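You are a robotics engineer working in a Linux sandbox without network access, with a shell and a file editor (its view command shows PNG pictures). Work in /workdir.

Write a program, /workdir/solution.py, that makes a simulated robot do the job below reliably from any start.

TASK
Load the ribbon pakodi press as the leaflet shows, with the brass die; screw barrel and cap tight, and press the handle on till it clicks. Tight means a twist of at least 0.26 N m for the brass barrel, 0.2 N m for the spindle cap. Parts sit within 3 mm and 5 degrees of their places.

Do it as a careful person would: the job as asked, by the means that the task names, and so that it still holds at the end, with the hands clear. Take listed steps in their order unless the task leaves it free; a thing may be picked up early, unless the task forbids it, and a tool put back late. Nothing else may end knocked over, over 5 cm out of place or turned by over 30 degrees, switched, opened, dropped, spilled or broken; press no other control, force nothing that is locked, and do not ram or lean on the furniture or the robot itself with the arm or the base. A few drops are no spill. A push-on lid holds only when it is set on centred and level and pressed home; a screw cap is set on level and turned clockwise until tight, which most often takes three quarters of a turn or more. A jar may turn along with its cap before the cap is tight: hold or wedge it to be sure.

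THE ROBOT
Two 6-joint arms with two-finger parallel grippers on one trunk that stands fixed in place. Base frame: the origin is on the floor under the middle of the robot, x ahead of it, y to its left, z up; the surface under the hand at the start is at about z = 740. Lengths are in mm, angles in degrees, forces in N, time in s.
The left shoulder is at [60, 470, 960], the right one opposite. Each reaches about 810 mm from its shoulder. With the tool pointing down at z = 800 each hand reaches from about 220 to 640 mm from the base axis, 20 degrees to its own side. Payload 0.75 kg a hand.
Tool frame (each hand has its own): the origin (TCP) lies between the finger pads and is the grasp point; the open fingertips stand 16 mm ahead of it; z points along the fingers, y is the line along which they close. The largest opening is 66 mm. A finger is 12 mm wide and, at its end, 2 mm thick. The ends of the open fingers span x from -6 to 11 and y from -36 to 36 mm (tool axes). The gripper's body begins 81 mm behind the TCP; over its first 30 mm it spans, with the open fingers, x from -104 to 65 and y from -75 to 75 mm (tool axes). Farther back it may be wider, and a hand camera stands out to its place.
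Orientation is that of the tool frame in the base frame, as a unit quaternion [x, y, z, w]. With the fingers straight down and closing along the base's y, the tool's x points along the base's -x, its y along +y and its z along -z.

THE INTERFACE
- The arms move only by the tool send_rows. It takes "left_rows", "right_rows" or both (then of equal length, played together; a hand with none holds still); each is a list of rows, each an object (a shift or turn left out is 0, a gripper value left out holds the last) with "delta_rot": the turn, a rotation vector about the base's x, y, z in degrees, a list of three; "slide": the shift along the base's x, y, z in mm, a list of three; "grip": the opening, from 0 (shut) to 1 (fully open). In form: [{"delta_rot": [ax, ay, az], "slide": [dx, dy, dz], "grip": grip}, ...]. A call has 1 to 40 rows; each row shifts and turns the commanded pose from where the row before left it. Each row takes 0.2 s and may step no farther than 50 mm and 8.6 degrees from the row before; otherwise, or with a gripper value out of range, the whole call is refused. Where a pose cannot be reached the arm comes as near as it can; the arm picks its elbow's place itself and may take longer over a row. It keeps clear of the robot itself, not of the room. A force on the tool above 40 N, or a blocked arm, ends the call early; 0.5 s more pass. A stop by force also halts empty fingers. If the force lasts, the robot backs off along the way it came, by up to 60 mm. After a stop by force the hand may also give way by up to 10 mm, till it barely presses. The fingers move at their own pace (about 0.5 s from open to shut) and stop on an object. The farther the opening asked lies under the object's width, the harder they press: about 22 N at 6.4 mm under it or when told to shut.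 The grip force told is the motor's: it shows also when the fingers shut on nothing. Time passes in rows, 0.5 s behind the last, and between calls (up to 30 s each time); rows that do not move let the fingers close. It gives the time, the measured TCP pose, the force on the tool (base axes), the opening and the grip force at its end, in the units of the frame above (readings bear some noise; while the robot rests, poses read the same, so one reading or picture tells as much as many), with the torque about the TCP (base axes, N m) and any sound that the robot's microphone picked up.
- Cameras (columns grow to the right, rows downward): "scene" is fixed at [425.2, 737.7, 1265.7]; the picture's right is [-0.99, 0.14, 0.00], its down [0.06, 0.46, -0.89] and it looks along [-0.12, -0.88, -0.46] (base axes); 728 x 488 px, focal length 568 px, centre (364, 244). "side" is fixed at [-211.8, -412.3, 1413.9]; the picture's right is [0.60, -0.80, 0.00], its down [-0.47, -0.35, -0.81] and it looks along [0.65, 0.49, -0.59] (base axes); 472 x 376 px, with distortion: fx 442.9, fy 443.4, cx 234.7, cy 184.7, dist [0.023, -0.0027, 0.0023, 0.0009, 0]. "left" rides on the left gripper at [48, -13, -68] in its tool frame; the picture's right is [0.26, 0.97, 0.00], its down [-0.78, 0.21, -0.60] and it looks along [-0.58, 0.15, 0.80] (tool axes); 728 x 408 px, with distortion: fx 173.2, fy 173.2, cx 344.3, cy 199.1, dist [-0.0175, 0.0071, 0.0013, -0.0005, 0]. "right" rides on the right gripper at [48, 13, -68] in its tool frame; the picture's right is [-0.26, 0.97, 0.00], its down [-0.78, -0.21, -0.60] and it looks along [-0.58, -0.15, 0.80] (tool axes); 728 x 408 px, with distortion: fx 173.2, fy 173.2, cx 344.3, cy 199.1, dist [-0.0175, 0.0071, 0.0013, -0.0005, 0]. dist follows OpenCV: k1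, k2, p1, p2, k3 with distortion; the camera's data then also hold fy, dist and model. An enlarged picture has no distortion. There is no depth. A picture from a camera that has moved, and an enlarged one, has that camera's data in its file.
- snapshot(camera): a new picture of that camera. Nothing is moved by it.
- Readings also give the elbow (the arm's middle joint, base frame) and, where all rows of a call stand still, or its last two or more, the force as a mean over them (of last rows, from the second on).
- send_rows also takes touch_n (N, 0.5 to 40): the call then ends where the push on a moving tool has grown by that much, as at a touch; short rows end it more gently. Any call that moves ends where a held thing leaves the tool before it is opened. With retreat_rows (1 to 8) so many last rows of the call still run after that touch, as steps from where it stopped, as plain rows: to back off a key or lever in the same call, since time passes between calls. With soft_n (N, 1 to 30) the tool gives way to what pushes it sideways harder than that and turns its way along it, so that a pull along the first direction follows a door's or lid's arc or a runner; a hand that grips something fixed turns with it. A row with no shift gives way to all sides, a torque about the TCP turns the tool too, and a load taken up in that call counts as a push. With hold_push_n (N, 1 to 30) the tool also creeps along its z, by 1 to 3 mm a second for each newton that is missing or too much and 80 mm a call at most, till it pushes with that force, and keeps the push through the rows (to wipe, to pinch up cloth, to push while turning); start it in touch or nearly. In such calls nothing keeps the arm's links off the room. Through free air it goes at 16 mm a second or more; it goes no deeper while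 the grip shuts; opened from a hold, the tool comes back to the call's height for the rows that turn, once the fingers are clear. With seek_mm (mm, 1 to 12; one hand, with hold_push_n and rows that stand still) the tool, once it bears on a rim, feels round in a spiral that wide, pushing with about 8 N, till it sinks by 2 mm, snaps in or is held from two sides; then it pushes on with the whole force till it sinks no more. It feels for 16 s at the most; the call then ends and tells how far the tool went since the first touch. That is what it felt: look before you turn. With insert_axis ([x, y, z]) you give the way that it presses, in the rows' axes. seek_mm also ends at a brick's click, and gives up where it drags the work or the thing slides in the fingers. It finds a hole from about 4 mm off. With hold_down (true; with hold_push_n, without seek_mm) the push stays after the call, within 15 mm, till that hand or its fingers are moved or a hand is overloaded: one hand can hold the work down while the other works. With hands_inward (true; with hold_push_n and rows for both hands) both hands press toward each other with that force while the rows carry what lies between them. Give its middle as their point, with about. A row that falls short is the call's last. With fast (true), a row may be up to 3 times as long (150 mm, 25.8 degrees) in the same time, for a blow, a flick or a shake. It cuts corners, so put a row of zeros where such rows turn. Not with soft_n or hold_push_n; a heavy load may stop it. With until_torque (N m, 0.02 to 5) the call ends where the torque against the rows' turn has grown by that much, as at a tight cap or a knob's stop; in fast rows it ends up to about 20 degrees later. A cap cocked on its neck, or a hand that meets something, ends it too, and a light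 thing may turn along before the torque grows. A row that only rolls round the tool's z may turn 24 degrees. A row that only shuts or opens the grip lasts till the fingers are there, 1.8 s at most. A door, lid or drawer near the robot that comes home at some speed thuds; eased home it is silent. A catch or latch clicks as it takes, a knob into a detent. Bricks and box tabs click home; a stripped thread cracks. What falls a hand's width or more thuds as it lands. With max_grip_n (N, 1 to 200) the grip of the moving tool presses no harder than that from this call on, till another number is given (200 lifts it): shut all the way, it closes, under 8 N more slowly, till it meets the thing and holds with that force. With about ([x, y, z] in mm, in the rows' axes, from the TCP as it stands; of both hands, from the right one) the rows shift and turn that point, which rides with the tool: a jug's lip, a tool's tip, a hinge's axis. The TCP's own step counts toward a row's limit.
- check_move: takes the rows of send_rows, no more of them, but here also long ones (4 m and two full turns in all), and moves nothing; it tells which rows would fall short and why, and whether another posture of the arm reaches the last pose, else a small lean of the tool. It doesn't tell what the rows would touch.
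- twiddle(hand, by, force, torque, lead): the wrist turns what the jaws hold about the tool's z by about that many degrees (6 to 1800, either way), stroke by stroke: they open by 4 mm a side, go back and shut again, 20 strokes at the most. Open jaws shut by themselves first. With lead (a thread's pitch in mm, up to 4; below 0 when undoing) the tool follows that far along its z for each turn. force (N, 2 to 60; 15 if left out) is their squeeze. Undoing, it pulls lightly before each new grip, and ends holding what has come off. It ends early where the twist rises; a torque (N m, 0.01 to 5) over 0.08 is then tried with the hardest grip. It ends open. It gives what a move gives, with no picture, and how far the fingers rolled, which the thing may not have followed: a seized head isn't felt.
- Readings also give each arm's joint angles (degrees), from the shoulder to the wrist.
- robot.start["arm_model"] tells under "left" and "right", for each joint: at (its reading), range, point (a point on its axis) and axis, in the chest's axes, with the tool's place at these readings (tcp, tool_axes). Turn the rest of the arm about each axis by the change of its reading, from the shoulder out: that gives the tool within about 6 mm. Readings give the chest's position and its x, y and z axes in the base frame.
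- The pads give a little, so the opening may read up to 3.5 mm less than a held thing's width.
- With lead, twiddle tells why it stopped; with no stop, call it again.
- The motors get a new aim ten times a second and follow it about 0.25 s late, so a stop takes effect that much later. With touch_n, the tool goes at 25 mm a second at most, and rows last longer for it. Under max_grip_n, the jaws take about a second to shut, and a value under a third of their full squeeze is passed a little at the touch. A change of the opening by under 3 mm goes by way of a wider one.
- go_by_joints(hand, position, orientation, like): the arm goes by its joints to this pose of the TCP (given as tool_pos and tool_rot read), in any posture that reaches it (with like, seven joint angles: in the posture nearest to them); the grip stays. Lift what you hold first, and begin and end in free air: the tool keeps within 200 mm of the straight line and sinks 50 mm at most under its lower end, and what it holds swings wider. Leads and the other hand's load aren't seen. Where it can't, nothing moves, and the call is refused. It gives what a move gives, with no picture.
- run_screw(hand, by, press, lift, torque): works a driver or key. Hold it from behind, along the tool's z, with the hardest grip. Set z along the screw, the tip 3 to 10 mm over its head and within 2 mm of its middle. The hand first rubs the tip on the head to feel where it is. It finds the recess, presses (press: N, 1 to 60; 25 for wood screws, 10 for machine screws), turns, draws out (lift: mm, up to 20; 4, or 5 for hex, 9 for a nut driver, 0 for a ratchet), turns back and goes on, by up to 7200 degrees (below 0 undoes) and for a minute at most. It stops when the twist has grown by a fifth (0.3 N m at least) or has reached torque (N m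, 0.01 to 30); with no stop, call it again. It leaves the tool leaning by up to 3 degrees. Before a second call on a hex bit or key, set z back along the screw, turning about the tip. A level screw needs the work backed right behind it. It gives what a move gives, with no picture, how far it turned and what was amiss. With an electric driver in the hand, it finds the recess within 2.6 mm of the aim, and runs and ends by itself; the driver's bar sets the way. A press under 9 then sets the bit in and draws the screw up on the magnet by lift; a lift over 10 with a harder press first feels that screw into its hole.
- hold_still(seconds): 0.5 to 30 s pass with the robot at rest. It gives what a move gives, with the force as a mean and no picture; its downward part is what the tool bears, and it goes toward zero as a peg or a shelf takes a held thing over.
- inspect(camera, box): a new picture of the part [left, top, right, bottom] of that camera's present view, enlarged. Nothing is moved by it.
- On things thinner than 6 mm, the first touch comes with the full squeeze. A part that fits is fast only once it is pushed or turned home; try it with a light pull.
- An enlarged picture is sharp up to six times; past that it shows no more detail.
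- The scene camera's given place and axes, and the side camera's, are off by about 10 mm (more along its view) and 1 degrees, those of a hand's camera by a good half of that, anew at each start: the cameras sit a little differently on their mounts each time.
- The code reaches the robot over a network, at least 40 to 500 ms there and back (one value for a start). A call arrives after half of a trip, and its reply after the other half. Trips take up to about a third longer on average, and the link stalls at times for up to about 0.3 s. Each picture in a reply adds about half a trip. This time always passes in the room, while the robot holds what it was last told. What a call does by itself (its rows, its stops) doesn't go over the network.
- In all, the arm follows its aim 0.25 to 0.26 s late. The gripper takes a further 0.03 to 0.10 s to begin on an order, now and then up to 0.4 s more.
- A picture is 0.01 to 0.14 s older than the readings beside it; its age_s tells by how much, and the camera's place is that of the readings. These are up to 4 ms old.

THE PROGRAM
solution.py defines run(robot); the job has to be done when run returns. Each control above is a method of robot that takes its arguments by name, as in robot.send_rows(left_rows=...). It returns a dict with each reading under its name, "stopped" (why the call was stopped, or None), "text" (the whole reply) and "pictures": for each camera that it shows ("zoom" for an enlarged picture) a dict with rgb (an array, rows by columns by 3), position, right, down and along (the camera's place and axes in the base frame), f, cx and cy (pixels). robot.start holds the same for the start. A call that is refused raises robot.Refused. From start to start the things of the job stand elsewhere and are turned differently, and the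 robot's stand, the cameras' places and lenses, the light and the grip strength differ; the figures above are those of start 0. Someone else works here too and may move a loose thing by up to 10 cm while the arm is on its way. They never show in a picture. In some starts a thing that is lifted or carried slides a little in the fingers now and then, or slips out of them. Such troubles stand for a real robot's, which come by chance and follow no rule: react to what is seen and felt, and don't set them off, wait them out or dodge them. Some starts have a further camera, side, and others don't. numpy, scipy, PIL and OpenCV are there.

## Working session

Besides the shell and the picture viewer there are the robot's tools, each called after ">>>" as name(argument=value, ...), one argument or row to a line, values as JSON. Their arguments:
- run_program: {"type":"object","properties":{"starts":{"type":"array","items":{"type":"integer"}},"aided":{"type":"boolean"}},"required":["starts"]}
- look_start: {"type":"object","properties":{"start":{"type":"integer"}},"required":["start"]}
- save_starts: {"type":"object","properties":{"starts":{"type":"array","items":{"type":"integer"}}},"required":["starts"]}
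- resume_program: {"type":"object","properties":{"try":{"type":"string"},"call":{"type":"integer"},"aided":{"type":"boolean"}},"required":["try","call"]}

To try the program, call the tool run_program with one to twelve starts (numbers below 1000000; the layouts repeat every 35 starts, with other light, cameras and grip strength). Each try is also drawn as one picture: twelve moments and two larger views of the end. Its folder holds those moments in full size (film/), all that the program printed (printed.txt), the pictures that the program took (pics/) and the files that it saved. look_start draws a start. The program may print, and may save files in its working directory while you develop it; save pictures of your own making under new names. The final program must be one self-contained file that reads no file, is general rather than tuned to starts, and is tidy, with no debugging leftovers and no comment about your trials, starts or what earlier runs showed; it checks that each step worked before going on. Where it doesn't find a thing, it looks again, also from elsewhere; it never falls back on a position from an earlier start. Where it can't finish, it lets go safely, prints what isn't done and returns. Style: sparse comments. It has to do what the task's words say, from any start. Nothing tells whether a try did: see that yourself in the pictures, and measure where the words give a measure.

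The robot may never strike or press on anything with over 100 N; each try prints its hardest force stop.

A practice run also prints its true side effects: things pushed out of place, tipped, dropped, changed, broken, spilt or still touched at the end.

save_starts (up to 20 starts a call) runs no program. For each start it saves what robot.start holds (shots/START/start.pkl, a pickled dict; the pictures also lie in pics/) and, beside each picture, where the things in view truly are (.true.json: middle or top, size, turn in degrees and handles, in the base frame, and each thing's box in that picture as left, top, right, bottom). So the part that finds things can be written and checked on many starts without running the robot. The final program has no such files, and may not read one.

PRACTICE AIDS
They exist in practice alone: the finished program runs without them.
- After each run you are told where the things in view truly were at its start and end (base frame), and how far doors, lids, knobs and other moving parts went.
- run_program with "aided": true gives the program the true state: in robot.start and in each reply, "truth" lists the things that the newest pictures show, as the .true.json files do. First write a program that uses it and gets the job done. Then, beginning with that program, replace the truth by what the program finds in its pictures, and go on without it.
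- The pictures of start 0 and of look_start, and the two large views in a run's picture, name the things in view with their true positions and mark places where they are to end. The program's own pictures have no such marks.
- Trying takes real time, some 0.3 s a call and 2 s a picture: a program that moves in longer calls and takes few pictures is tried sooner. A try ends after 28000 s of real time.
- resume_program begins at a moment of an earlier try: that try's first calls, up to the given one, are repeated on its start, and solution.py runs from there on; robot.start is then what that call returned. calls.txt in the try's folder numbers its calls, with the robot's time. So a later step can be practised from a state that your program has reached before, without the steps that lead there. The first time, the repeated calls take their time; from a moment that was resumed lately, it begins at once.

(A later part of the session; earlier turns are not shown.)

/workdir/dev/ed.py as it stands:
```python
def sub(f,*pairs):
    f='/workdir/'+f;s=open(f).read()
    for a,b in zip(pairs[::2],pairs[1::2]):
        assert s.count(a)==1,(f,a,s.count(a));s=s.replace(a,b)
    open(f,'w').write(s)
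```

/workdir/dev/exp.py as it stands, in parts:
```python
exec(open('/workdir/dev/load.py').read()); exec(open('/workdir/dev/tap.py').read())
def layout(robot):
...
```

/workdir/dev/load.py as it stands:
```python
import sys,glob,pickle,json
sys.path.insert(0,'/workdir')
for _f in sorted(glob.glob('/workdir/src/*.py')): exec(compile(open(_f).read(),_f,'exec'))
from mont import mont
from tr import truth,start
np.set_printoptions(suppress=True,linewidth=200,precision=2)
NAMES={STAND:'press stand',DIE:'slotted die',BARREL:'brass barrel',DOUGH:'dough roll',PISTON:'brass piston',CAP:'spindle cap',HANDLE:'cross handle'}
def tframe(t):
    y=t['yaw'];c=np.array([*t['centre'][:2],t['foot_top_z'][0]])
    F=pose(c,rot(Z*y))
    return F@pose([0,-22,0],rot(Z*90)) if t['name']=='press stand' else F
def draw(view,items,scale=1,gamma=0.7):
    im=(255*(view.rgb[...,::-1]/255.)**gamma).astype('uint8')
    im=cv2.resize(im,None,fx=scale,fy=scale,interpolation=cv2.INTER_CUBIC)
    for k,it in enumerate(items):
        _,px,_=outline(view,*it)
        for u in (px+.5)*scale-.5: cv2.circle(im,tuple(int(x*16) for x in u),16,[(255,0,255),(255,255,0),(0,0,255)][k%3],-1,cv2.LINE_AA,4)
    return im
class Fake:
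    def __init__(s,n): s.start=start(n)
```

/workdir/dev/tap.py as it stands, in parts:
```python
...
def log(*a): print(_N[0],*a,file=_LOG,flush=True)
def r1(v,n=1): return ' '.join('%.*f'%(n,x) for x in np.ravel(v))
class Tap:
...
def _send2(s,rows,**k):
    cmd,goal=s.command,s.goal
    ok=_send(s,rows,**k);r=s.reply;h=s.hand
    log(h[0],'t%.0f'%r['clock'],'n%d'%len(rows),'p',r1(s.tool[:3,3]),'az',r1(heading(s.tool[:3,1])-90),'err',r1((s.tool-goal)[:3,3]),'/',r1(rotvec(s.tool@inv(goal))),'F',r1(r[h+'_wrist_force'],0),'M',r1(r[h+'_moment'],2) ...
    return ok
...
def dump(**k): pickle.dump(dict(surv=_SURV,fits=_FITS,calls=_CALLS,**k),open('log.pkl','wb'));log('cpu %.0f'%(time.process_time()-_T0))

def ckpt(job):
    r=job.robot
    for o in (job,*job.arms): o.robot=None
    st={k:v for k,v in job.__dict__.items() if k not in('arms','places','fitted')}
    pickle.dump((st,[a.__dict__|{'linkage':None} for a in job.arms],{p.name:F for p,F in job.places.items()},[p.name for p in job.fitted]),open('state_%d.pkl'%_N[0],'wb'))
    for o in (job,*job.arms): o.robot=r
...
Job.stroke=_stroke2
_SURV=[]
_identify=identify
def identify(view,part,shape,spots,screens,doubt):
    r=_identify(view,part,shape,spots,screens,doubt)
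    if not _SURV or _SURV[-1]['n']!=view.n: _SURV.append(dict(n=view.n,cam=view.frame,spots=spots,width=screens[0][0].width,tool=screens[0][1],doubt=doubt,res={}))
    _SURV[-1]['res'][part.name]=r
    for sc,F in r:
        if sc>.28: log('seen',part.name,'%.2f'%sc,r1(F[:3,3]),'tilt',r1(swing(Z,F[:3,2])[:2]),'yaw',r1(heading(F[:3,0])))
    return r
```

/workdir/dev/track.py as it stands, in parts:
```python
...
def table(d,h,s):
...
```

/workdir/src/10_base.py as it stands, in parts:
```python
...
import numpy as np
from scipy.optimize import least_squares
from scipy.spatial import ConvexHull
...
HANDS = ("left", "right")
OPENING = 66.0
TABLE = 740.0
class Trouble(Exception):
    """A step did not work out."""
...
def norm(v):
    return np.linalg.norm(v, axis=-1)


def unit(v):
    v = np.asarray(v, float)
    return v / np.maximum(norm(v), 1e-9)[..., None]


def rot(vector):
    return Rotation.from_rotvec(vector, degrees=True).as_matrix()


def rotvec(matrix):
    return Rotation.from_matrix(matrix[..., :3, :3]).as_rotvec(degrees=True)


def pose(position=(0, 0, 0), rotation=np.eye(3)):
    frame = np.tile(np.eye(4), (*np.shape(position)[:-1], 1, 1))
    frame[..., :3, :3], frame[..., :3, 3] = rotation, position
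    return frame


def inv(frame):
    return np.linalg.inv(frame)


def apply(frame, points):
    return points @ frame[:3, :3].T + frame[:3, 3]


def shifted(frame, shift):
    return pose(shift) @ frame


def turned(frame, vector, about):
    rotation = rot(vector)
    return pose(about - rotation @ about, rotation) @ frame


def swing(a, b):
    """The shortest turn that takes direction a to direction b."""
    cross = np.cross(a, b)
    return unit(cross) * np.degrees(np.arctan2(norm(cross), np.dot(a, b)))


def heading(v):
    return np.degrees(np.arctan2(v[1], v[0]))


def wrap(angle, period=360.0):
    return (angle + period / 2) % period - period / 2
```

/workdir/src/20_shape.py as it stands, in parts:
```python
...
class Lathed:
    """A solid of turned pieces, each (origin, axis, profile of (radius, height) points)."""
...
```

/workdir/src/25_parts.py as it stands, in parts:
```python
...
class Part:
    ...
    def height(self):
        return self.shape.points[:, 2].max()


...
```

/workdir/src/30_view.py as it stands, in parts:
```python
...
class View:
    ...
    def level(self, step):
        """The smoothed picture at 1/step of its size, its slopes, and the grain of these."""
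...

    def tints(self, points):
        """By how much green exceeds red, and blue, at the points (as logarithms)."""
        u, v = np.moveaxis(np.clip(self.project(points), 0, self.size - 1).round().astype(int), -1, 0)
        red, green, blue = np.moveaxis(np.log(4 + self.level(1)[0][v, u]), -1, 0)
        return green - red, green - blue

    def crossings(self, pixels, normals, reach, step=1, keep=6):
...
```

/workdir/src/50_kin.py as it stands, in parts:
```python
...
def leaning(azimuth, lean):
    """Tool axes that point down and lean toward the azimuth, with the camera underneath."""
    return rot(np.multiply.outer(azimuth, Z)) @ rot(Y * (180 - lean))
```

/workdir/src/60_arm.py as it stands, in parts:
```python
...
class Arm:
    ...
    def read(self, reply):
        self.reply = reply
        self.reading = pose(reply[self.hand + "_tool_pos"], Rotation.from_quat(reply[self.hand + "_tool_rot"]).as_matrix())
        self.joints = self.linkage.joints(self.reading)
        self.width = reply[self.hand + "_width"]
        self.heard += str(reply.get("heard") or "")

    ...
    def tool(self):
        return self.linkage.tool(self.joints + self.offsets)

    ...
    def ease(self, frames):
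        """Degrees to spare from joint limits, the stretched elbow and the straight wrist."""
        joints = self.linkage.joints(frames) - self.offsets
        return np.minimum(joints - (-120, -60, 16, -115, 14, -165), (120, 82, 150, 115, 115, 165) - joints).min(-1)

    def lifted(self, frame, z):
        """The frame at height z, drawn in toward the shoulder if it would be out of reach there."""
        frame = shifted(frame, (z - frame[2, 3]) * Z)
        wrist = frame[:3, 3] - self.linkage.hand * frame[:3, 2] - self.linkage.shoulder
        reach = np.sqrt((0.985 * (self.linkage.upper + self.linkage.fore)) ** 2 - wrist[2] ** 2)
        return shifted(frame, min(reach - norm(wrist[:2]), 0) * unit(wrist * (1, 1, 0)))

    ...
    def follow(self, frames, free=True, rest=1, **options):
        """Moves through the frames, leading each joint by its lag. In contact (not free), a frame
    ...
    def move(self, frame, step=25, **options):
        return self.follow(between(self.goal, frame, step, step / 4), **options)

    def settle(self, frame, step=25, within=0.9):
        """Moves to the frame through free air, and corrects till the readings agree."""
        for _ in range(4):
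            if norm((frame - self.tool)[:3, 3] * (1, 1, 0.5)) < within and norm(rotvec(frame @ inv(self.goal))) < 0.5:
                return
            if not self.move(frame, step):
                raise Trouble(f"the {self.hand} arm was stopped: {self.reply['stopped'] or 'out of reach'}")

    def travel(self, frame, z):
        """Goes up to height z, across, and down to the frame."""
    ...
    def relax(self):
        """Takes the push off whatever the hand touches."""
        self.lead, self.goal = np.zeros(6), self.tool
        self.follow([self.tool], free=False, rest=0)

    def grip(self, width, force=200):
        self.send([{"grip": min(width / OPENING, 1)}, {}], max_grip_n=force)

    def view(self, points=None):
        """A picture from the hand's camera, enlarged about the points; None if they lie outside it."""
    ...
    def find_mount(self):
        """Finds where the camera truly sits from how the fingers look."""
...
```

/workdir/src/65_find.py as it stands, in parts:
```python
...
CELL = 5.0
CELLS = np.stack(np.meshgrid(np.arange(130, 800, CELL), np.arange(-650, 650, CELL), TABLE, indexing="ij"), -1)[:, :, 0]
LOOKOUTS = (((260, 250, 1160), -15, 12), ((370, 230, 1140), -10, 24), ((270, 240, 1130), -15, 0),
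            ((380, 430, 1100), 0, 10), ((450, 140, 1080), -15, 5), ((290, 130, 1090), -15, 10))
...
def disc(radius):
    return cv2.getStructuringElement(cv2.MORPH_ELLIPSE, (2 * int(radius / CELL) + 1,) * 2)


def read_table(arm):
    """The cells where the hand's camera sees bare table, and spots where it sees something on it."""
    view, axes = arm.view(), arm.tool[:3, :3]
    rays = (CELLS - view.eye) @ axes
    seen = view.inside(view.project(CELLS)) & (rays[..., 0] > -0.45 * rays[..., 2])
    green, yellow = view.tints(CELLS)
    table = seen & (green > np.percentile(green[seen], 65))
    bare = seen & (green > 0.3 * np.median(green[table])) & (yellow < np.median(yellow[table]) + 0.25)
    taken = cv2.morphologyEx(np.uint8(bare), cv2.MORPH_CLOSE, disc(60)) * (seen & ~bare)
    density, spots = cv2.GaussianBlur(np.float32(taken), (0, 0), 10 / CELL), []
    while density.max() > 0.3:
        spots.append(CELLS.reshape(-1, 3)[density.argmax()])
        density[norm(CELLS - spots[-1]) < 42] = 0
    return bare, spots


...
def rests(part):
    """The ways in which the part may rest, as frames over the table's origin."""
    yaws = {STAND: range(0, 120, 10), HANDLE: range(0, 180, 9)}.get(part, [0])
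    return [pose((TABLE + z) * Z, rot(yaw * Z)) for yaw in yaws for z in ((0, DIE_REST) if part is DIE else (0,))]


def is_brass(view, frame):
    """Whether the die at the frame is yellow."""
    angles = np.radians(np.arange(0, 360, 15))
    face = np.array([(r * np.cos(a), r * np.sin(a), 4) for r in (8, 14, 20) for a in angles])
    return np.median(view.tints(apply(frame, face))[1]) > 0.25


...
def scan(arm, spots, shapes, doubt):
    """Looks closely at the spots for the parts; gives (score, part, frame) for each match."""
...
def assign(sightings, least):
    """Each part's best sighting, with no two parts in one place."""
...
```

View /tmp/m.png

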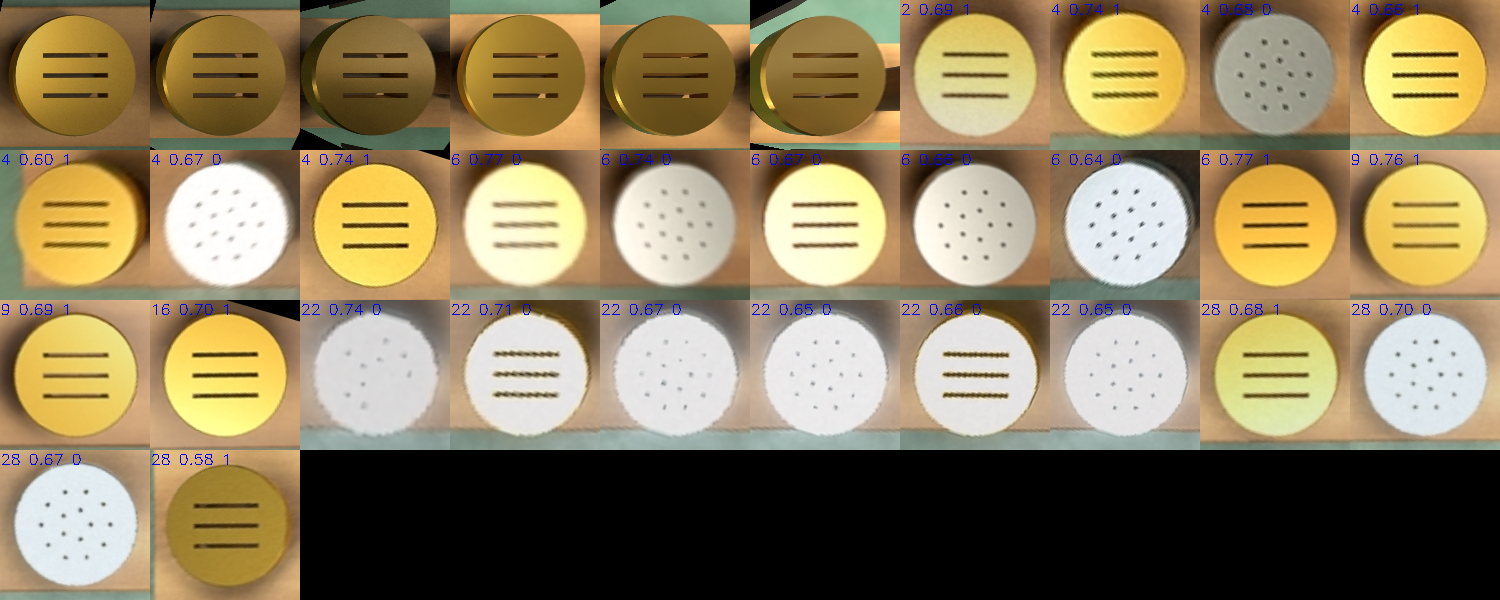

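```bash
cd /workdir && python3 - <<'E'
exec(open('dev/ed.py').read())
s=open('src/65_find.py').read()
a=s.index('def is_brass');b=s.index('def identify')
s=s[:a]+'''def has_slots(view, frame):
    """Whether the disc has the brass die's three slots; unlike its colour, they show in any glare."""
    slots = np.array([(x, y, 4) for x in np.linspace(-11, 11, 9) for y in (-8, 0, 8)])
    strips = slots + np.add.outer((-4, 0, 4), (-1, 0, 1))[..., None, None] * Y
    before, slot, after = np.moveaxis(
        view.colours(np.array([apply(frame, strips @ rot(yaw * Z)) for yaw in range(0, 180, 3)])).mean(-1), 1, 0)
    return np.percentile(np.minimum(before, after) - slot, 20, axis=-1).max() > 0.08


'''+s[b:]
s=s.replace('is_brass','has_slots').replace('''    green, yellow = view.tints(CELLS)
''','''    r, g, b = np.moveaxis(view.colours(CELLS), -1, 0)
    green, yellow = g - r, g - b
''')
open('src/65_find.py','w').write(s)
sub('src/30_view.py','''tints(self, points):
        """By how much green exceeds red, and blue, at the points (as logarithms)."""''','''colours(self, points):
        """The logarithms of red, green and blue at the points."""''','''        red, green, blue = np.moveaxis(np.log(4 + self.level(1)[0][v, u]), -1, 0)
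        return green - red, green - blue
''','''        return np.log(4 + self.level(1)[0][v, u])
''')
E
cat > src/70_plan.py <<'E'
# ---------------------------------------------------------------- planning

AZIMUTHS = np.arange(-180, 180, 5.0)
LEANS = (0, 10, 20, 25, 30, 35, 40, 45, 50, 55, 60)
PLATFORM = (172, 835)  # front edge and top of the robot's own stand


@dataclass
class Hold:
    """A way to hold a part, and how awkward it is; a cost over 1 is too much."""
    arm: Arm
    lean: float
    azimuth: float
    cost: float = 0


def pinch(part):
    """Where the fingers meet the part, in the tool frame."""
    return np.array([3.5, 0, part.pad])


def grasp(part, foot, azimuth, lean):
    """The tool frame that holds the upright part with its underside at foot."""
    axes = leaning(azimuth, lean)
    frame = pose(foot + part.waist * Z - axes @ pinch(part), axes)
    fingertip = (frame @ (9, 0, 16, 1))[..., 2].min()
    return shifted(frame, max(foot[2] + 0.3 - fingertip, 0) * Z) if foot[2] < TABLE + 10 else frame


def gape(part):
    return min(part.width + 22, OPENING)


def hand_balls(side, width):
    """Balls (x, y, z, radius) that hold the gripper above its fingertips."""
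    half = [(2.5, width / 2 + 5, -5, 10), (1, width / 2 + 9, -26, 17), (0, width / 2 + 14, -58, 27), (0, 56, -96, 26)]
    return np.vstack([half, np.multiply(half, (1, -1, 1, 1)), (52, -13 * side, -77, 15), (0, 0, -100, 34),
                      (-70, 0, -116, 42), (-10, 0, -140, 40), (0, 0, -195, 42)])


def clearance(arm, frames, width, obstacles):
    """How far the gripper stays from the table, the robot's stand and the obstacles."""
    balls = hand_balls(arm.side, width)
    centres = np.einsum("...ij,nj->...ni", frames[..., :3, :3], balls[:, :3]) + frames[..., None, :3, 3]
    aside = norm(centres[..., None, :2] - obstacles[:, :2]) - obstacles[:, 2]
    over = centres[..., None, 2] - obstacles[:, 3]
    gaps = np.minimum(np.hypot(np.maximum(aside, 0), np.maximum(over, 0)).min(-1, initial=500),
                      norm(np.maximum(centres[..., ::2] - PLATFORM, 0)) - 15)
    return (np.minimum(gaps, centres[..., 2] - TABLE + 8) - balls[:, 3]).min(-1)


def strain(arm, part, foot, lean, rise, obstacles):
    """For each azimuth, how awkward it is to hold the part at foot and raise it."""
    low = grasp(part, foot, AZIMUTHS, lean)
    frames = np.array([low, shifted(low, rise / 2 * Z), shifted(low, rise * Z)])
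    room = clearance(arm, frames, gape(part), obstacles[norm(obstacles[:, :2] - foot[:2]) < 260]).min(0)
    spindle = 9 * (part is CAP and lean < 30)
    return np.exp(-arm.ease(frames).min(0) / 9) + np.exp((4 - room) / 9) + spindle


def way_to_pick(arm, part, frame, lean, obstacles):
    cost = strain(arm, part, frame[:3, 3], lean, 50, obstacles) + 0.006 * abs(lean - 40)
    if part is HANDLE:
        cost += (wrap(AZIMUTHS - heading(frame[:3, 0]), 180) / 22) ** 4
    return Hold(arm, lean, AZIMUTHS[cost.argmin()], cost.min())


def way_to_fit(arm, part, stand, lean, obstacles):
    depth = max(part.dip, 0) + (6 if part.twist else 0)
    cost = strain(arm, part, apply(stand, (part.mouth - depth) * Z), lean, depth + 20, obstacles)
    if part.twist:
        cost = np.mean([np.roll(cost, step) for step in range(-4, 5)], 0)
    return Hold(arm, lean, AZIMUTHS[cost.argmin()], cost.min())


E
cat > src/80_job.py <<'E'
# ---------------------------------------------------------------- the bench

def righted(frame, height=0.0):
    """The frame set upright about its point at that height."""
    return turned(frame, swing(frame[:3, 2], Z), apply(frame, height * Z))


class Bench:
    """The arms and what is known of the things on the table."""

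    def __init__(self, robot):
        self.arms = [Arm(robot, hand) for hand in HANDS]
        self.places = {}  # frames of the stand and of the parts that are not fitted yet
        self.fitted = []
        self.bare = np.zeros(CELLS.shape[:2], bool)

    def frames(self):
        """Where each part is, fitted or not."""
        return {**self.places, **{part: self.on_press(part.seat) for part in self.fitted}}

    def on_press(self, height):
        return shifted(self.places[STAND], height * Z)

    def press_shape(self):
        """The stand with the parts on it that show from the side."""
        pieces = [(frame[:3, 3] + part.seat * Z, frame[:3, 2], profile) for part in self.fitted if part.twist
                  for frame, profile in part.shape.pieces]
        return Lathed(*STAND.shape.given, *pieces)

    def obstacles(self, *without):
        """Upright cylinders (x, y, radius, top): the parts, and whatever stands where the bare table ends."""
        parts = [(*apply(frame, np.array([x, y, 0]))[:2], radius, frame[2, 3] + top)
                 for part, frame in self.frames().items() if part not in without for x, y, radius, top in part.bulk]
        far = grey_closing((CELLS[..., 0] * self.bare).max(0), int(200 / CELL))
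        wall = [(x + back, y, 30, TABLE + top) for x, y in zip(far[::8], CELLS[0, ::8, 1]) if x > 450
                for back, top in ((35, 90), (100, 270))]
        return np.reshape(parts + wall, (-1, 4))

    def ceiling(self, part=None):
        """A height at which the hand, with the part in it, passes over everything."""
        tops = [frame[2, 3] + other.height for other, frame in self.frames().items() if other is not part]
        return max(tops) + 50 + (part.waist if part else 10)

    def park(self, *arms):
        for arm in arms or self.arms:
            frame = pose(arm.linkage.shoulder + (330, -40 * arm.side, 110), leaning(0, 0))
            if norm((frame - arm.tool)[:3, 3]) > 10:
                arm.travel(frame, TABLE + 340)

    def survey(self, parts, doubt=2.0, lookouts=1):
        """Looks over the table from so many lookouts, and from more till the parts are found."""
        sightings, bare = [], np.zeros_like(self.bare)
        for count, (position, azimuth, lean) in enumerate(LOOKOUTS, 1):
            for arm in self.arms:
                arm.travel(pose(np.multiply(position, (1, arm.side, 1)), leaning(azimuth * arm.side, lean)), TABLE + 340)
            for arm in self.arms:
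                cells, spots = read_table(arm)
                bare |= cells
                sure = assign(sightings, 0.45)
                shapes = {part: self.press_shape() if part is STAND else part.shape for part in parts if part not in sure}
                if shapes:
                    sightings += scan(arm, [spot for spot in spots if spot[1] * arm.side > -200], shapes, doubt)
            found = assign(sightings, 0.45 if count == 1 else 0.38 if count < len(LOOKOUTS) else 0.3)
            if len(found) == len(parts) and count >= lookouts:
                break
        self.park()
        self.places.update({part: righted(frame, part.waist) for part, frame in found.items()})
        if lookouts > 1:
            self.bare = bare
        for part in parts:
            if part not in found:
                raise Trouble(f"the {part.name} was not found")

    def sights_of_stand(self, arm):
        """Looks at the stand from four far-apart postures; gives each with the stand in the tool frame."""
        sights, guess = [], self.places[STAND]
        frames = np.concatenate([pose(guess[:3, 3] * (1, 1, 0) + (TABLE + 180) * Z - 25 * axes[:, :, 2], axes) for axes in
                                 (leaning(AZIMUTHS[abs(AZIMUTHS) < 110], lean) for lean in (15, 30, 45, 55))])
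        frames = frames[arm.ease(frames) > min(6, arm.ease(frames).max() / 2)]
        postures, chosen = arm.linkage.joints(frames), [arm.ease(frames).argmax()] if len(frames) else []
        while 0 < len(chosen) < 4:
            chosen.append(norm(postures[:, None] - postures[chosen]).min(1).argmax())
        for frame in frames[chosen]:
            arm.travel(frame, frame[2, 3])
            stand, score = arm.see(STAND.shape, guess, 15 if sights else 28, (3, 3, 6))
            if score > 0.35:
                sights.append((arm, arm.joints, inv(arm.tool) @ stand))
                guess = righted(stand, 90)
        self.park(arm)
        return sights

    def calibrate(self):
        """Finds the joints' offsets from how the stand looks from several postures."""
        sights = [sight for arm in self.arms for sight in self.sights_of_stand(arm)]
        if len(sights) < 3:
            raise Trouble("the stand was not seen from near by")
        guess = self.places[STAND]

        def misfit(values):
            stand = guess @ pose(values[12:15], rot(values[15] * Z))
            errors = [values[:12] / np.tile([1.5, 0.4, 0.4, 4, 2, 3], 2), [(stand[2, 3] - TABLE) / 2]]
            for arm, joints, seen in sights:
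                offsets = values[:12].reshape(2, 6)[self.arms.index(arm)]
                error = inv(stand) @ arm.linkage.tool(joints + offsets) @ seen
                errors += [apply(error, 90 * Z) - 90 * Z, rotvec(error) / 0.3]
            return np.concatenate(errors)

        values = least_squares(misfit, least_squares(misfit, np.zeros(16)).x, loss="soft_l1", f_scale=2).x
        if abs(misfit(values)).max() > 8:
            raise Trouble("the views of the stand disagree")
        for arm, offsets in zip(self.arms, values[:12].reshape(2, 6)):
            arm.offsets = offsets
            arm.goal = arm.tool
        self.places[STAND] = guess @ pose(values[12:15], rot(values[15] * Z))

    def way_to_fit(self, arm, part, lean):
        return way_to_fit(arm, part, self.places[STAND], lean, self.obstacles(part, STAND, *self.fitted))

    def direct_way(self, part):
        """The best hold that takes the part from where it rests to the press."""
        holds = []
        for arm in self.arms:
            for lean in LEANS:
                holds.append(way_to_pick(arm, part, self.places[part], lean, self.obstacles(part)))
                holds[-1].cost += self.way_to_fit(arm, part, lean).cost
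        return min(holds, key=lambda hold: hold.cost)

    def free_spots(self, part):
        radius = 30 + max(abs(x) + radius for x, _, radius, top in part.bulk if top > 0)
        spots = CELLS[::10, ::10][cv2.erode(np.uint8(self.bare), disc(radius), borderValue=0)[::10, ::10] > 0]
        obstacles = self.obstacles(part)
        return spots[(norm(spots[:, None, :2] - obstacles[:, :2]) - obstacles[:, 2]).min(1) > radius]

    def relay(self, part):
        """The best way by a free spot of the table: its cost, the first hold, the spot and the azimuth there."""
        obstacles, options = self.obstacles(part), []
        firsts = [way_to_pick(arm, part, self.places[part], lean, obstacles) for arm in self.arms for lean in LEANS]
        firsts = sorted(firsts, key=lambda hold: hold.cost)[:5]
        seconds = [self.way_to_fit(arm, part, lean) for arm in self.arms for lean in (30, 40, 50)]
        for spot in self.free_spots(part):
            onward = np.min([strain(hold.arm, part, spot, hold.lean, 50, obstacles) + hold.cost for hold in seconds], 0)
            for hold in firsts:
                if part is HANDLE:
                    askew = round(wrap(hold.azimuth - heading(self.places[part][:3, 0]), 180) / 5)
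                    rest = np.minimum(np.roll(onward, askew), np.roll(onward, askew + len(onward) // 2))
                else:
                    rest = onward.min()
                cost = hold.cost + strain(hold.arm, part, spot, hold.lean, 50, obstacles) + rest
                options.append((cost.min(), hold, spot, AZIMUTHS[cost.argmin()]))
        return min(options, key=lambda option: option[0], default=(np.inf, None, None, None))


# ---------------------------------------------------------------- the job

class Job(Bench):
    def __init__(self, robot):
        super().__init__(robot)
        self.part = None  # the part being fitted
        self.hold = None  # how it is, or was last, held
        self.held = None  # its frame in the tool frame while it is in the hand

    def prepare(self):
        for arm in self.arms:
            arm.move(shifted(arm.tool, 40 * unit((arm.linkage.shoulder - arm.tool[:3, 3]) * (1, 1, 0))))
        self.park()
        for arm in self.arms:
            arm.find_mount()
        for left in (2, 1, 0):
            try:
                self.survey([STAND], doubt=12)
                self.calibrate()
                break
            except Trouble:
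                if not left:
                    raise
        self.survey(ORDER, lookouts=2)

    def locate(self, spread):
        """Looks again at the part where it rests."""
        part = self.part
        frame, score = self.hold.arm.see(part.shape, self.places[part], spread, (0.7, 0.7, 4))
        if score < 0.3 or min(abs((frame - rest)[2, 3]) for rest in rests(part)) > 7:
            raise Trouble(f"the {part.name} is not where it was")
        self.places[part] = righted(frame, part.waist)

    def feel(self):
        """Looks at the part in the hand; gives its frame."""
        part, arm = self.part, self.hold.arm
        squash = np.diag([1, arm.width / part.width if part is DOUGH else 1, 1, 1])
        for spread, tilt in ((2, 4), (6, 12)):
            frame, score = arm.see(part.shape, arm.tool @ self.held @ squash, spread, tilt)
            if score > 0.3:
                self.held = inv(arm.tool) @ frame @ inv(squash)
                return arm.tool @ self.held
        raise Trouble(f"the {part.name} is not seen in the hand")

    def holding(self):
        arm = self.hold.arm
        squash = 5 if self.part is DOUGH else 1.5
        return abs(arm.width + squash - self.part.width) < 4 and arm.reply[arm.hand + "_gripper_force"] > 0.8

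    def pick(self, hold):
        part, arm, self.hold = self.part, hold.arm, hold

        def over(rise):
            return shifted(grasp(part, self.places[part][:3, 3], hold.azimuth, hold.lean), rise * Z)

        self.park(*(other for other in self.arms if other is not arm))
        arm.grip(gape(part))
        arm.travel(over(50), self.ceiling())
        self.locate(7)
        arm.settle(over(24), within=1.5)
        self.locate(2)
        arm.settle(over(0), 8)
        self.locate(1.5)
        if norm((over(0) - arm.tool)[:3, 3]) > 1.2:
            arm.settle(over(0), 8)
        for width in (part.width + 5, part.width - 6.5) if part is DOUGH else (0,):
            arm.grip(width)
        if not self.holding():
            raise Trouble(f"the fingers missed the {part.name}")
        place = self.places[part] if part is HANDLE else pose(self.places[part][:3, 3], rot(hold.azimuth * Z))
        self.held = inv(arm.tool) @ place
        self.held[1, 3] = 0
        arm.settle(over(50), 10, 8)
        self.feel()

    def carry(self, foot, azimuth):
        """Takes the part to where its underside is at foot."""
        self.hold.arm.travel(grasp(self.part, foot, azimuth, self.hold.lean), self.ceiling(self.part))

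    def upright_at(self, held, foot):
        """The tool frame that has the held part upright at foot."""
        tilt = swing(held[:3, 2], Z)
        return shifted(turned(self.hold.arm.tool, tilt * (norm(tilt) > 0.7), held[:3, 3]), foot - held[:3, 3])

    def release(self, width, rise):
        arm, self.held = self.hold.arm, None
        arm.relax()
        arm.grip(width)
        arm.move(arm.lifted(arm.tool, arm.tool[2, 3] + rise), 15)

    def set_down(self, spot, azimuth):
        part, arm = self.part, self.hold.arm
        self.carry(spot + 25 * Z, azimuth)
        arm.settle(self.upright_at(self.feel(), spot + 6 * Z), 8, 2)
        arm.move(shifted(arm.goal, -12 * Z), 3, free=False)
        self.places[part] = righted(arm.tool @ self.held)
        self.release(gape(part), 50)

    def align(self, gap, spread, within):
        """Brings the held part upright and over the press's axis, gap mm above where it enters."""
        part, arm = self.part, self.hold.arm
        for _ in range(5):
            held = self.feel()
            stand, score = arm.see(self.press_shape(), self.places[STAND], spread, 0.5, [(part.shape, held)],
                                   above=part.mouth - (110 if part is HANDLE else 30))
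            if score < 0.25 or abs(stand[2, 3] - TABLE) > 8:
                raise Trouble("the press is not where it was")
            self.places[STAND] = righted(stand, part.mouth)
            foot = self.on_press(part.mouth + gap)[:3, 3]
            goal = self.upright_at(held, foot)
            if norm((foot - held[:3, 3]) * (1, 1, 0.4)) < within and norm(swing(held[:3, 2], Z)) < 1 + within:
                break
            arm.settle(goal, 10, within)
            spread = 2
        return goal

    def insert(self):
        """Takes the held part to the press and lowers it as far as it goes while held."""
        part, arm = self.part, self.hold.arm
        self.carry(self.on_press(part.mouth + 22)[:3, 3], self.way_to_fit(arm, part, self.hold.lean).azimuth)
        self.align(16, 6, 4)
        if part.dip < 0:
            self.align(-part.dip, 2, 0.8)
            return
        push = 3 if part in (DOUGH, PISTON) else 9
        for _ in range(4):
            goal = self.align(4, 2, 0.8)
            arm.move(shifted(goal, -(4 + part.dip + push) * Z), 3, free=False)
            if (self.on_press(part.mouth) - self.feel())[2, 3] > 0.55 * part.dip:
                return
            arm.relax()
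            arm.move(shifted(arm.tool, 6 * Z), 3, free=False)
        raise Trouble(f"the {part.name} does not go in")

    def see_on_press(self, height, spread=3):
        """Looks at the part on the press, at about that height; gives how far it stands above its seat."""
        part, arm = self.part, self.hold.arm
        screens = [(self.press_shape() if part.seat + part.height < part.mouth + 5 else STAND.shape, self.places[STAND])]
        frame, score = arm.see(part.shape, pose(self.on_press(height)[:3, 3], self.places[part][:3, :3]), spread,
                               1 if part.twist else 3, screens, above=part.height - 10 if part is DOUGH else -1)
        if score < 0.25:
            raise Trouble(f"the {part.name} is not seen on the press")
        self.places[part] = frame
        return frame

    def drop_in(self):
        part = self.part
        self.release(part.width + 9, 70)
        self.check_seat()

    def check_seat(self):
        part = self.part
        frame = self.see_on_press(part.seat)
        if norm((frame - self.on_press(part.seat))[:3, 3]) > 5 or norm(swing(frame[:3, 2], Z)) > 5:
            raise Trouble(f"the {part.name} is not seated")

    def follow_press(self, foot):
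        """Looks at the part on its thread and at the stand under it; gives its height above its seat."""
        part, arm = self.part, self.hold.arm
        self.places[STAND][:2, 3] = foot[:2]
        frame = self.see_on_press(foot[2] - self.places[STAND][2, 3])
        self.places[STAND][:2, 3] = frame[:2, 3]
        stand, score = arm.see(self.press_shape(), self.places[STAND], 2, (0.5, 0.5, 6), [(part.shape, frame)])
        if score > 0.25:
            self.places[STAND] = righted(stand, part.mouth)
        return (frame - self.on_press(part.seat))[2, 3]

    def stroke(self, foot, sweep, step, press, limit):
        """Turns the held part clockwise till the twist passes the limit; gives the twist at each step."""
        arm = self.hold.arm
        start, twists = shifted(arm.tool, -press * Z), []
        ends = np.linspace(0, sweep, int(np.ceil(sweep / step)) + 1)
        for a, b in zip(ends, ends[1:]):
            frames = [turned(start, -angle * Z, foot) for angle in np.linspace(a, b, int((b - a) / 6) + 2)]
            went = arm.follow(frames[1:] if a else frames, free=False, rest=0)
            twists.append(arm.reply[arm.hand + "_moment"][2])
            if twists[-1] > limit or not went:
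                break
        return twists

    def screw(self):
        """Turns the part stroke by stroke till, at its seat, it has twice withstood the twist asked."""
        part, arm, lean = self.part, self.hold.arm, self.hold.lean
        rise = 24 if part is CAP else 0
        idle, tight = [0.1] * 3, 0
        for _ in range(36):
            foot, self.held = (arm.tool @ self.held)[:3, 3], None
            arm.relax()
            arm.grip(OPENING)
            azimuth = heading(arm.tool[:3, 2] - arm.tool[:3, 0])
            cost = strain(arm, part, foot, lean, rise, self.obstacles(part, STAND, *self.fitted))
            turns = wrap(AZIMUTHS - AZIMUTHS[cost.argmin()])
            arc = turns[cost < max(0.3, 2 * cost.min())]
            ahead = min(arc.max(), 10 if tight else 45)
            first = azimuth + wrap(AZIMUTHS[cost.argmin()] + ahead - azimuth)
            arm.follow([grasp(part, foot + rise * Z, a, lean) for a in np.r_[azimuth, np.linspace(azimuth, first, 13)]])
            proud = self.follow_press(foot)
            if tight >= 2:
                break
            foot = righted(self.places[part], part.waist)[:3, 3]
            arm.settle(grasp(part, foot, first, lean), 12, 1.5)
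            arm.grip(0)
            self.held = inv(arm.tool) @ pose(foot)
            needed = np.median(idle) + part.twist
            if tight:
                twists = self.stroke(foot, 20, 4, 5, needed + 0.2)
            else:
                step = 10 if proud < 1.5 else 45
                twists = self.stroke(foot, np.clip(ahead - arc.min(), 30, 90), step, 4, needed + 0.1)
            if max(twists) > needed and proud < 2:
                tight += 1 if max(twists) > needed + 0.1 else 0.5
            elif not tight:
                idle += twists
        self.release(OPENING, 50)
        if tight < 2 or proud > 2:
            raise Trouble(f"the {part.name} does not get tight")

    def press_on(self):
        arm = self.hold.arm
        for _ in range(4):
            if self.clicked():
                break
            arm.move(shifted(arm.goal, -5 * Z), 3, free=False)
        self.places[HANDLE] = self.feel()
        self.release(gape(HANDLE), 35)
        self.check_seat()
        if not self.clicked():
            raise Trouble("the handle did not click")

    def clicked(self):
        return "snap" in self.hold.arm.heard or "click" in self.hold.arm.heard

    def fetch(self):
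        """Picks the part up so that it can be fitted, if need be by way of a free spot."""
        hold = self.direct_way(self.part)
        if hold.cost > 0.9:
            self.survey([self.part], lookouts=2)
            hold = self.direct_way(self.part)
            cost, first, spot, azimuth = self.relay(self.part)
            if cost + 0.3 < hold.cost:
                self.pick(first)
                self.set_down(spot, azimuth)
                hold = self.direct_way(self.part)
        self.pick(hold)

    def fit_part(self, part):
        self.part = part
        self.fetch()
        self.hold.arm.heard = ""
        self.insert()
        if part.twist:
            self.screw()
        elif part is HANDLE:
            self.press_on()
        else:
            self.drop_in()
        del self.places[part]
        self.fitted.append(part)


E
cat > src/90_run.py <<'E'
def run(robot):
    job = Job(robot)
    try:
        job.prepare()
        for part in ORDER:
            job.fit_part(part)
        job.park()
    except (Trouble, robot.Refused) as trouble:
        print("Not done:", trouble)
E
sed -i 's/^from scipy.optimize/from scipy.ndimage import grey_closing\nfrom scipy.optimize/' src/10_base.py
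python3 - <<'E'
s=open('/workdir/dev/tap.py').read()
a=s.index('def ckpt');b=s.index('_SURV=[]')
s=s[:a]+'''import copyreg
_P={p.name:p for p in (STAND,*ORDER)}
class _Pk(pickle.Pickler):
    def persistent_id(s,o):
        if isinstance(o,Part): return ('part',o.name)
        if isinstance(o,Tap): return ('robot',)
        if isinstance(o,Arm): return ('arm',o.hand)
        if isinstance(o,(Linkage,Hold)): return (type(o).__name__,o.__dict__)
def ckpt(job): _Pk(open('state_%d.pkl'%_N[0],'wb')).dump((job.__dict__,[a.__dict__ for a in job.arms]))
def restore(robot,f):
    arms={h:Arm.__new__(Arm) for h in HANDS}
    class U(pickle.Unpickler):
        def persistent_load(s,i):
            if i[0] in('Linkage','Hold'):
                o=object.__new__(globals()[i[0]]);o.__dict__.update(i[1]);return o
            return _P[i[1]] if i[0]=='part' else arms[i[1]] if i[0]=='arm' else robot
    st,ds=U(open(f,'rb')).load();job=Job.__new__(Job);job.__dict__.update(st)
    for d in ds: arms[d['hand']].__dict__.update(d)
    _N[0]=int(f.split('_')[-1][:-4]);return job
def _short(x):
    if isinstance(x,Part): return x.name
    if isinstance(x,Hold): return '<%s lean %d az %d cost %.2f>'%(x.arm.hand,x.lean,x.azimuth,x.cost)
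    if isinstance(x,(list,tuple)): return '['+' '.join(map(_short,x))+']'
    if isinstance(x,np.ndarray): return '('+r1(x[:3,3] if x.ndim==2 else x)+')'
    return '%.2f'%x if isinstance(x,float) else str(x)
def _trace(cls,name,after=lambda s:''):
    f=getattr(cls,name,None)
    def g(s,*a,**k):
        if name=='fit_part': ckpt(s)
        try: r=f(s,*a,**k)
        except Trouble as e:
            if not getattr(e,'told',0): log('## TROUBLE in',name,e)
            e.told=1;raise
        log('##',name,_short(a),'->',_short(r),after(s));return r
    if f: setattr(cls,name,g)
for _n in 'fit_part direct_way relay stroke set_down pick insert screw press_on recover stand_up'.split(): _trace(Job,_n)
_trace(Job,'survey',lambda s:{p.name:r1(F[:3,3],0) for p,F in s.places.items()})
_trace(Job,'calibrate',lambda s:[r1(a.offsets) for a in s.arms])
_trace(Job,'follow_press',lambda s:'yaw %.0f'%heading(s.places[STAND][:3,0]))
_trace(Arm,'find_mount')
'''+s[b:]
open('/workdir/dev/tap.py','w').write(s)
E
cat > dev/sol_dev.py <<'E'
exec(open('/workdir/dev/load.py').read()); exec(open('/workdir/dev/tap.py').read())
_run=run
def run(robot):
    try: _run(Tap(robot))
    finally: dump()
E
cp dev/sol_dev.py solution.py; cd /tmp && python3 /workdir/solution.py
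```

```text
(no output)
```

>>> run_program(
  starts=[109,127,133,121],
)

```text
start 109: the program crashed; ended at 14 s after 12 calls; force stops 0; side effects: none; picture: runs/014_start109/film.png
truly, at the start (base frame, mm): press stand middle [447.0, -121.0, 791.0], turned -98.0 degrees; slotted die middle [398.0, 138.0, 768.0], turned -93.0 degrees; dough roll middle [362.0, 232.0, 773.0], turned 152.0 degrees; brass piston middle [437.0, -470.0, 753.0], turned 69.0 degrees; brass barrel middle [487.0, 42.0, 785.0], turned -166.0 degrees; spindle cap middle [549.0, -420.0, 792.0], turned -125.0 degrees; cross handle middle [406.0, -299.0, 753.0], turned -152.0 degrees; sev die middle [393.0, 52.0, 768.0], turned -93.0 degrees; die rest middle [395.0, 95.0, 753.0], turned -93.0 degrees; steel saucer middle [520.0, 210.0, 746.0], turned -90.0 degrees
truly, at the end (base frame, mm): press stand middle [447.0, -121.0, 791.0], turned -98.0 degrees; slotted die middle [398.0, 138.0, 768.0], turned -93.0 degrees; dough roll middle [362.0, 232.0, 773.0], turned 152.0 degrees; brass piston middle [437.0, -470.0, 753.0], turned 69.0 degrees; brass barrel middle [487.0, 42.0, 785.0], turned -166.0 degrees; spindle cap middle [549.0, -420.0, 792.0], turned -125.0 degrees; cross handle middle [406.0, -299.0, 753.0], turned -152.0 degrees; steel saucer middle [520.0, 210.0, 746.0], turned -90.0 degrees
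Traceback (most recent call last):
  File "solution.py", line 4, in run
    try: _run(Tap(robot))
         ~~~~^^^^^^^^^^^^
  File "/workdir/src/90_run.py", line 4, in run
    job.prepare()
    ~~~~~~~~~~~^^
  File "/workdir/src/80_job.py", line 167, in prepare
    arm.find_mount()
    ~~~~~~~~~~~~~~^^
  File "<string>", line 76, in g
  File "/workdir/src/60_arm.py", line 150, in find_mount
    found = [fit(*sight, self.tool, 5, 0.4)[0] for sight in sights]
             ~~~^^^^^^^^^^^^^^^^^^^^^^^^^^^
  File "<string>", line 31, in fit
  File "/workdir/src/40_fit.py", line 59, in fit
    span = min(2 * spread / norm(apply(guess, shape.middle) - view.eye), 0.25)
                                              ^^^^^^^^^^^^
AttributeError: 'Fingers' object has no attribute 'middle'

start 127: the program crashed; ended at 14 s after 11 calls; force stops 0; side effects: none; picture: runs/014_start127/film.png
truly, at the start (base frame, mm): press stand middle [547.0, 141.0, 791.0], turned -175.0 degrees; slotted die middle [441.0, 412.0, 768.0], turned -90.0 degrees; dough roll middle [590.0, 284.0, 773.0], turned -72.0 degrees; brass piston middle [516.0, -177.0, 753.0], turned -94.0 degrees; brass barrel middle [420.0, -11.0, 785.0], turned -19.0 degrees; spindle cap middle [605.0, -175.0, 792.0], turned 123.0 degrees; cross handle middle [434.0, -83.0, 753.0], turned 177.0 degrees; sev die middle [442.0, 326.0, 768.0], turned -90.0 degrees; die rest middle [441.0, 369.0, 753.0], turned -90.0 degrees; steel saucer middle [570.0, 410.0, 746.0], turned -90.0 degrees
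truly, at the end (base frame, mm): press stand middle [547.0, 141.0, 791.0], turned -175.0 degrees; slotted die middle [441.0, 412.0, 768.0], turned -90.0 degrees; dough roll middle [590.0, 284.0, 773.0], turned -72.0 degrees; brass piston middle [516.0, -177.0, 753.0], turned -94.0 degrees; brass barrel middle [420.0, -11.0, 785.0], turned -19.0 degrees; spindle cap middle [605.0, -175.0, 792.0], turned 123.0 degrees; cross handle middle [434.0, -83.0, 753.0], turned 177.0 degrees; sev die middle [442.0, 326.0, 768.0], turned -90.0 degrees; die rest middle [441.0, 369.0, 753.0], turned -90.0 degrees; steel saucer middle [570.0, 410.0, 746.0], turned -90.0 degrees
Traceback (most recent call last):
  File "solution.py", line 4, in run
    try: _run(Tap(robot))
         ~~~~^^^^^^^^^^^^
  File "/workdir/src/90_run.py", line 4, in run
    job.prepare()
    ~~~~~~~~~~~^^
  File "/workdir/src/80_job.py", line 167, in prepare
    arm.find_mount()
    ~~~~~~~~~~~~~~^^
  File "<string>", line 76, in g
  File "/workdir/src/60_arm.py", line 150, in find_mount
    found = [fit(*sight, self.tool, 5, 0.4)[0] for sight in sights]
             ~~~^^^^^^^^^^^^^^^^^^^^^^^^^^^
  File "<string>", line 31, in fit
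  File "/workdir/src/40_fit.py", line 59, in fit
    span = min(2 * spread / norm(apply(guess, shape.middle) - view.eye), 0.25)
                                              ^^^^^^^^^^^^
AttributeError: 'Fingers' object has no attribute 'middle'

start 133: the program crashed; ended at 16 s after 12 calls; force stops 0; side effects: none; picture: runs/014_start133/film.png
truly, at the start (base frame, mm): press stand middle [479.0, 111.0, 791.0], turned -170.0 degrees; slotted die middle [334.0, 403.0, 768.0], turned -86.0 degrees; dough roll middle [547.0, 461.0, 773.0], turned 62.0 degrees; brass piston middle [330.0, 91.0, 753.0], turned 83.0 degrees; brass barrel middle [303.0, 199.0, 785.0], turned -162.0 degrees; spindle cap middle [434.0, -48.0, 792.0], turned 76.0 degrees; cross handle middle [589.0, -130.0, 753.0], turned -62.0 degrees; sev die middle [340.0, 317.0, 768.0], turned -86.0 degrees; die rest middle [337.0, 360.0, 753.0], turned -86.0 degrees; steel saucer middle [559.0, 392.0, 746.0], turned -110.0 degrees; leaflet middle [745.0, 137.0, 873.0], turned -88.0 degrees
truly, at the end (base frame, mm): press stand middle [479.0, 111.0, 791.0], turned -170.0 degrees; slotted die middle [334.0, 403.0, 768.0], turned -86.0 degrees; dough roll middle [547.0, 461.0, 773.0], turned 62.0 degrees; brass piston middle [330.0, 91.0, 753.0], turned 83.0 degrees; brass barrel middle [303.0, 199.0, 785.0], turned -162.0 degrees; spindle cap middle [434.0, -48.0, 792.0], turned 76.0 degrees; cross handle middle [589.0, -130.0, 753.0], turned -62.0 degrees; sev die middle [340.0, 317.0, 768.0], turned -86.0 degrees; die rest middle [337.0, 360.0, 753.0], turned -86.0 degrees; steel saucer middle [559.0, 392.0, 746.0], turned -110.0 degrees
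Traceback (most recent call last):
  File "solution.py", line 4, in run
    try: _run(Tap(robot))
         ~~~~^^^^^^^^^^^^
  File "/workdir/src/90_run.py", line 4, in run
    job.prepare()
    ~~~~~~~~~~~^^
  File "/workdir/src/80_job.py", line 167, in prepare
    arm.find_mount()
    ~~~~~~~~~~~~~~^^
  File "<string>", line 76, in g
  File "/workdir/src/60_arm.py", line 150, in find_mount
    found = [fit(*sight, self.tool, 5, 0.4)[0] for sight in sights]
             ~~~^^^^^^^^^^^^^^^^^^^^^^^^^^^
  File "<string>", line 31, in fit
  File "/workdir/src/40_fit.py", line 59, in fit
    span = min(2 * spread / norm(apply(guess, shape.middle) - view.eye), 0.25)
                                              ^^^^^^^^^^^^
AttributeError: 'Fingers' object has no attribute 'middle'

start 121: the program crashed; ended at 18 s after 12 calls; force stops 0; side effects: none; picture: runs/014_start121/film.png
truly, at the start (base frame, mm): press stand middle [334.0, -140.0, 791.0], turned -122.0 degrees; slotted die middle [277.0, 234.0, 768.0], turned -92.0 degrees; dough roll middle [327.0, 325.0, 773.0], turned 30.0 degrees; brass piston middle [499.0, -414.0, 753.0], turned 16.0 degrees; brass barrel middle [365.0, 92.0, 785.0], turned -70.0 degrees; spindle cap middle [351.0, -317.0, 792.0], turned 99.0 degrees; cross handle middle [245.0, -368.0, 753.0], turned 21.0 degrees; sev die middle [273.0, 148.0, 768.0], turned -92.0 degrees; die rest middle [275.0, 191.0, 753.0], turned -92.0 degrees; steel saucer middle [420.0, 210.0, 746.0], turned -90.0 degrees; leaflet middle [678.0, -91.0, 873.0], turned -92.0 degrees
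truly, at the end (base frame, mm): press stand middle [334.0, -140.0, 791.0], turned -122.0 degrees; slotted die middle [277.0, 234.0, 768.0], turned -92.0 degrees; dough roll middle [327.0, 325.0, 773.0], turned 30.0 degrees; brass piston middle [499.0, -414.0, 753.0], turned 16.0 degrees; brass barrel middle [365.0, 92.0, 785.0], turned -70.0 degrees; spindle cap middle [351.0, -317.0, 792.0], turned 99.0 degrees; cross handle middle [245.0, -368.0, 753.0], turned 21.0 degrees; steel saucer middle [420.0, 210.0, 746.0], turned -90.0 degrees; empty tin middle [560.0, 610.0, 763.0], turned -90.0 degrees; die rest middle [275.0, 191.0, 753.0], turned -92.0 degrees; sev die middle [273.0, 148.0, 768.0], turned -92.0 degrees
Traceback (most recent call last):
  File "solution.py", line 4, in run
    try: _run(Tap(robot))
         ~~~~^^^^^^^^^^^^
  File "/workdir/src/90_run.py", line 4, in run
    job.prepare()
    ~~~~~~~~~~~^^
  File "/workdir/src/80_job.py", line 167, in prepare
    arm.find_mount()
    ~~~~~~~~~~~~~~^^
  File "<string>", line 76, in g
  File "/workdir/src/60_arm.py", line 150, in find_mount
    found = [fit(*sight, self.tool, 5, 0.4)[0] for sight in sights]
             ~~~^^^^^^^^^^^^^^^^^^^^^^^^^^^
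  File "<string>", line 31, in fit
  File "/workdir/src/40_fit.py", line 59, in fit
    span = min(2 * spread / norm(apply(guess, shape.middle) - view.eye), 0.25)
                                              ^^^^^^^^^^^^
AttributeError: 'Fingers' object has no attribute 'middle'
```

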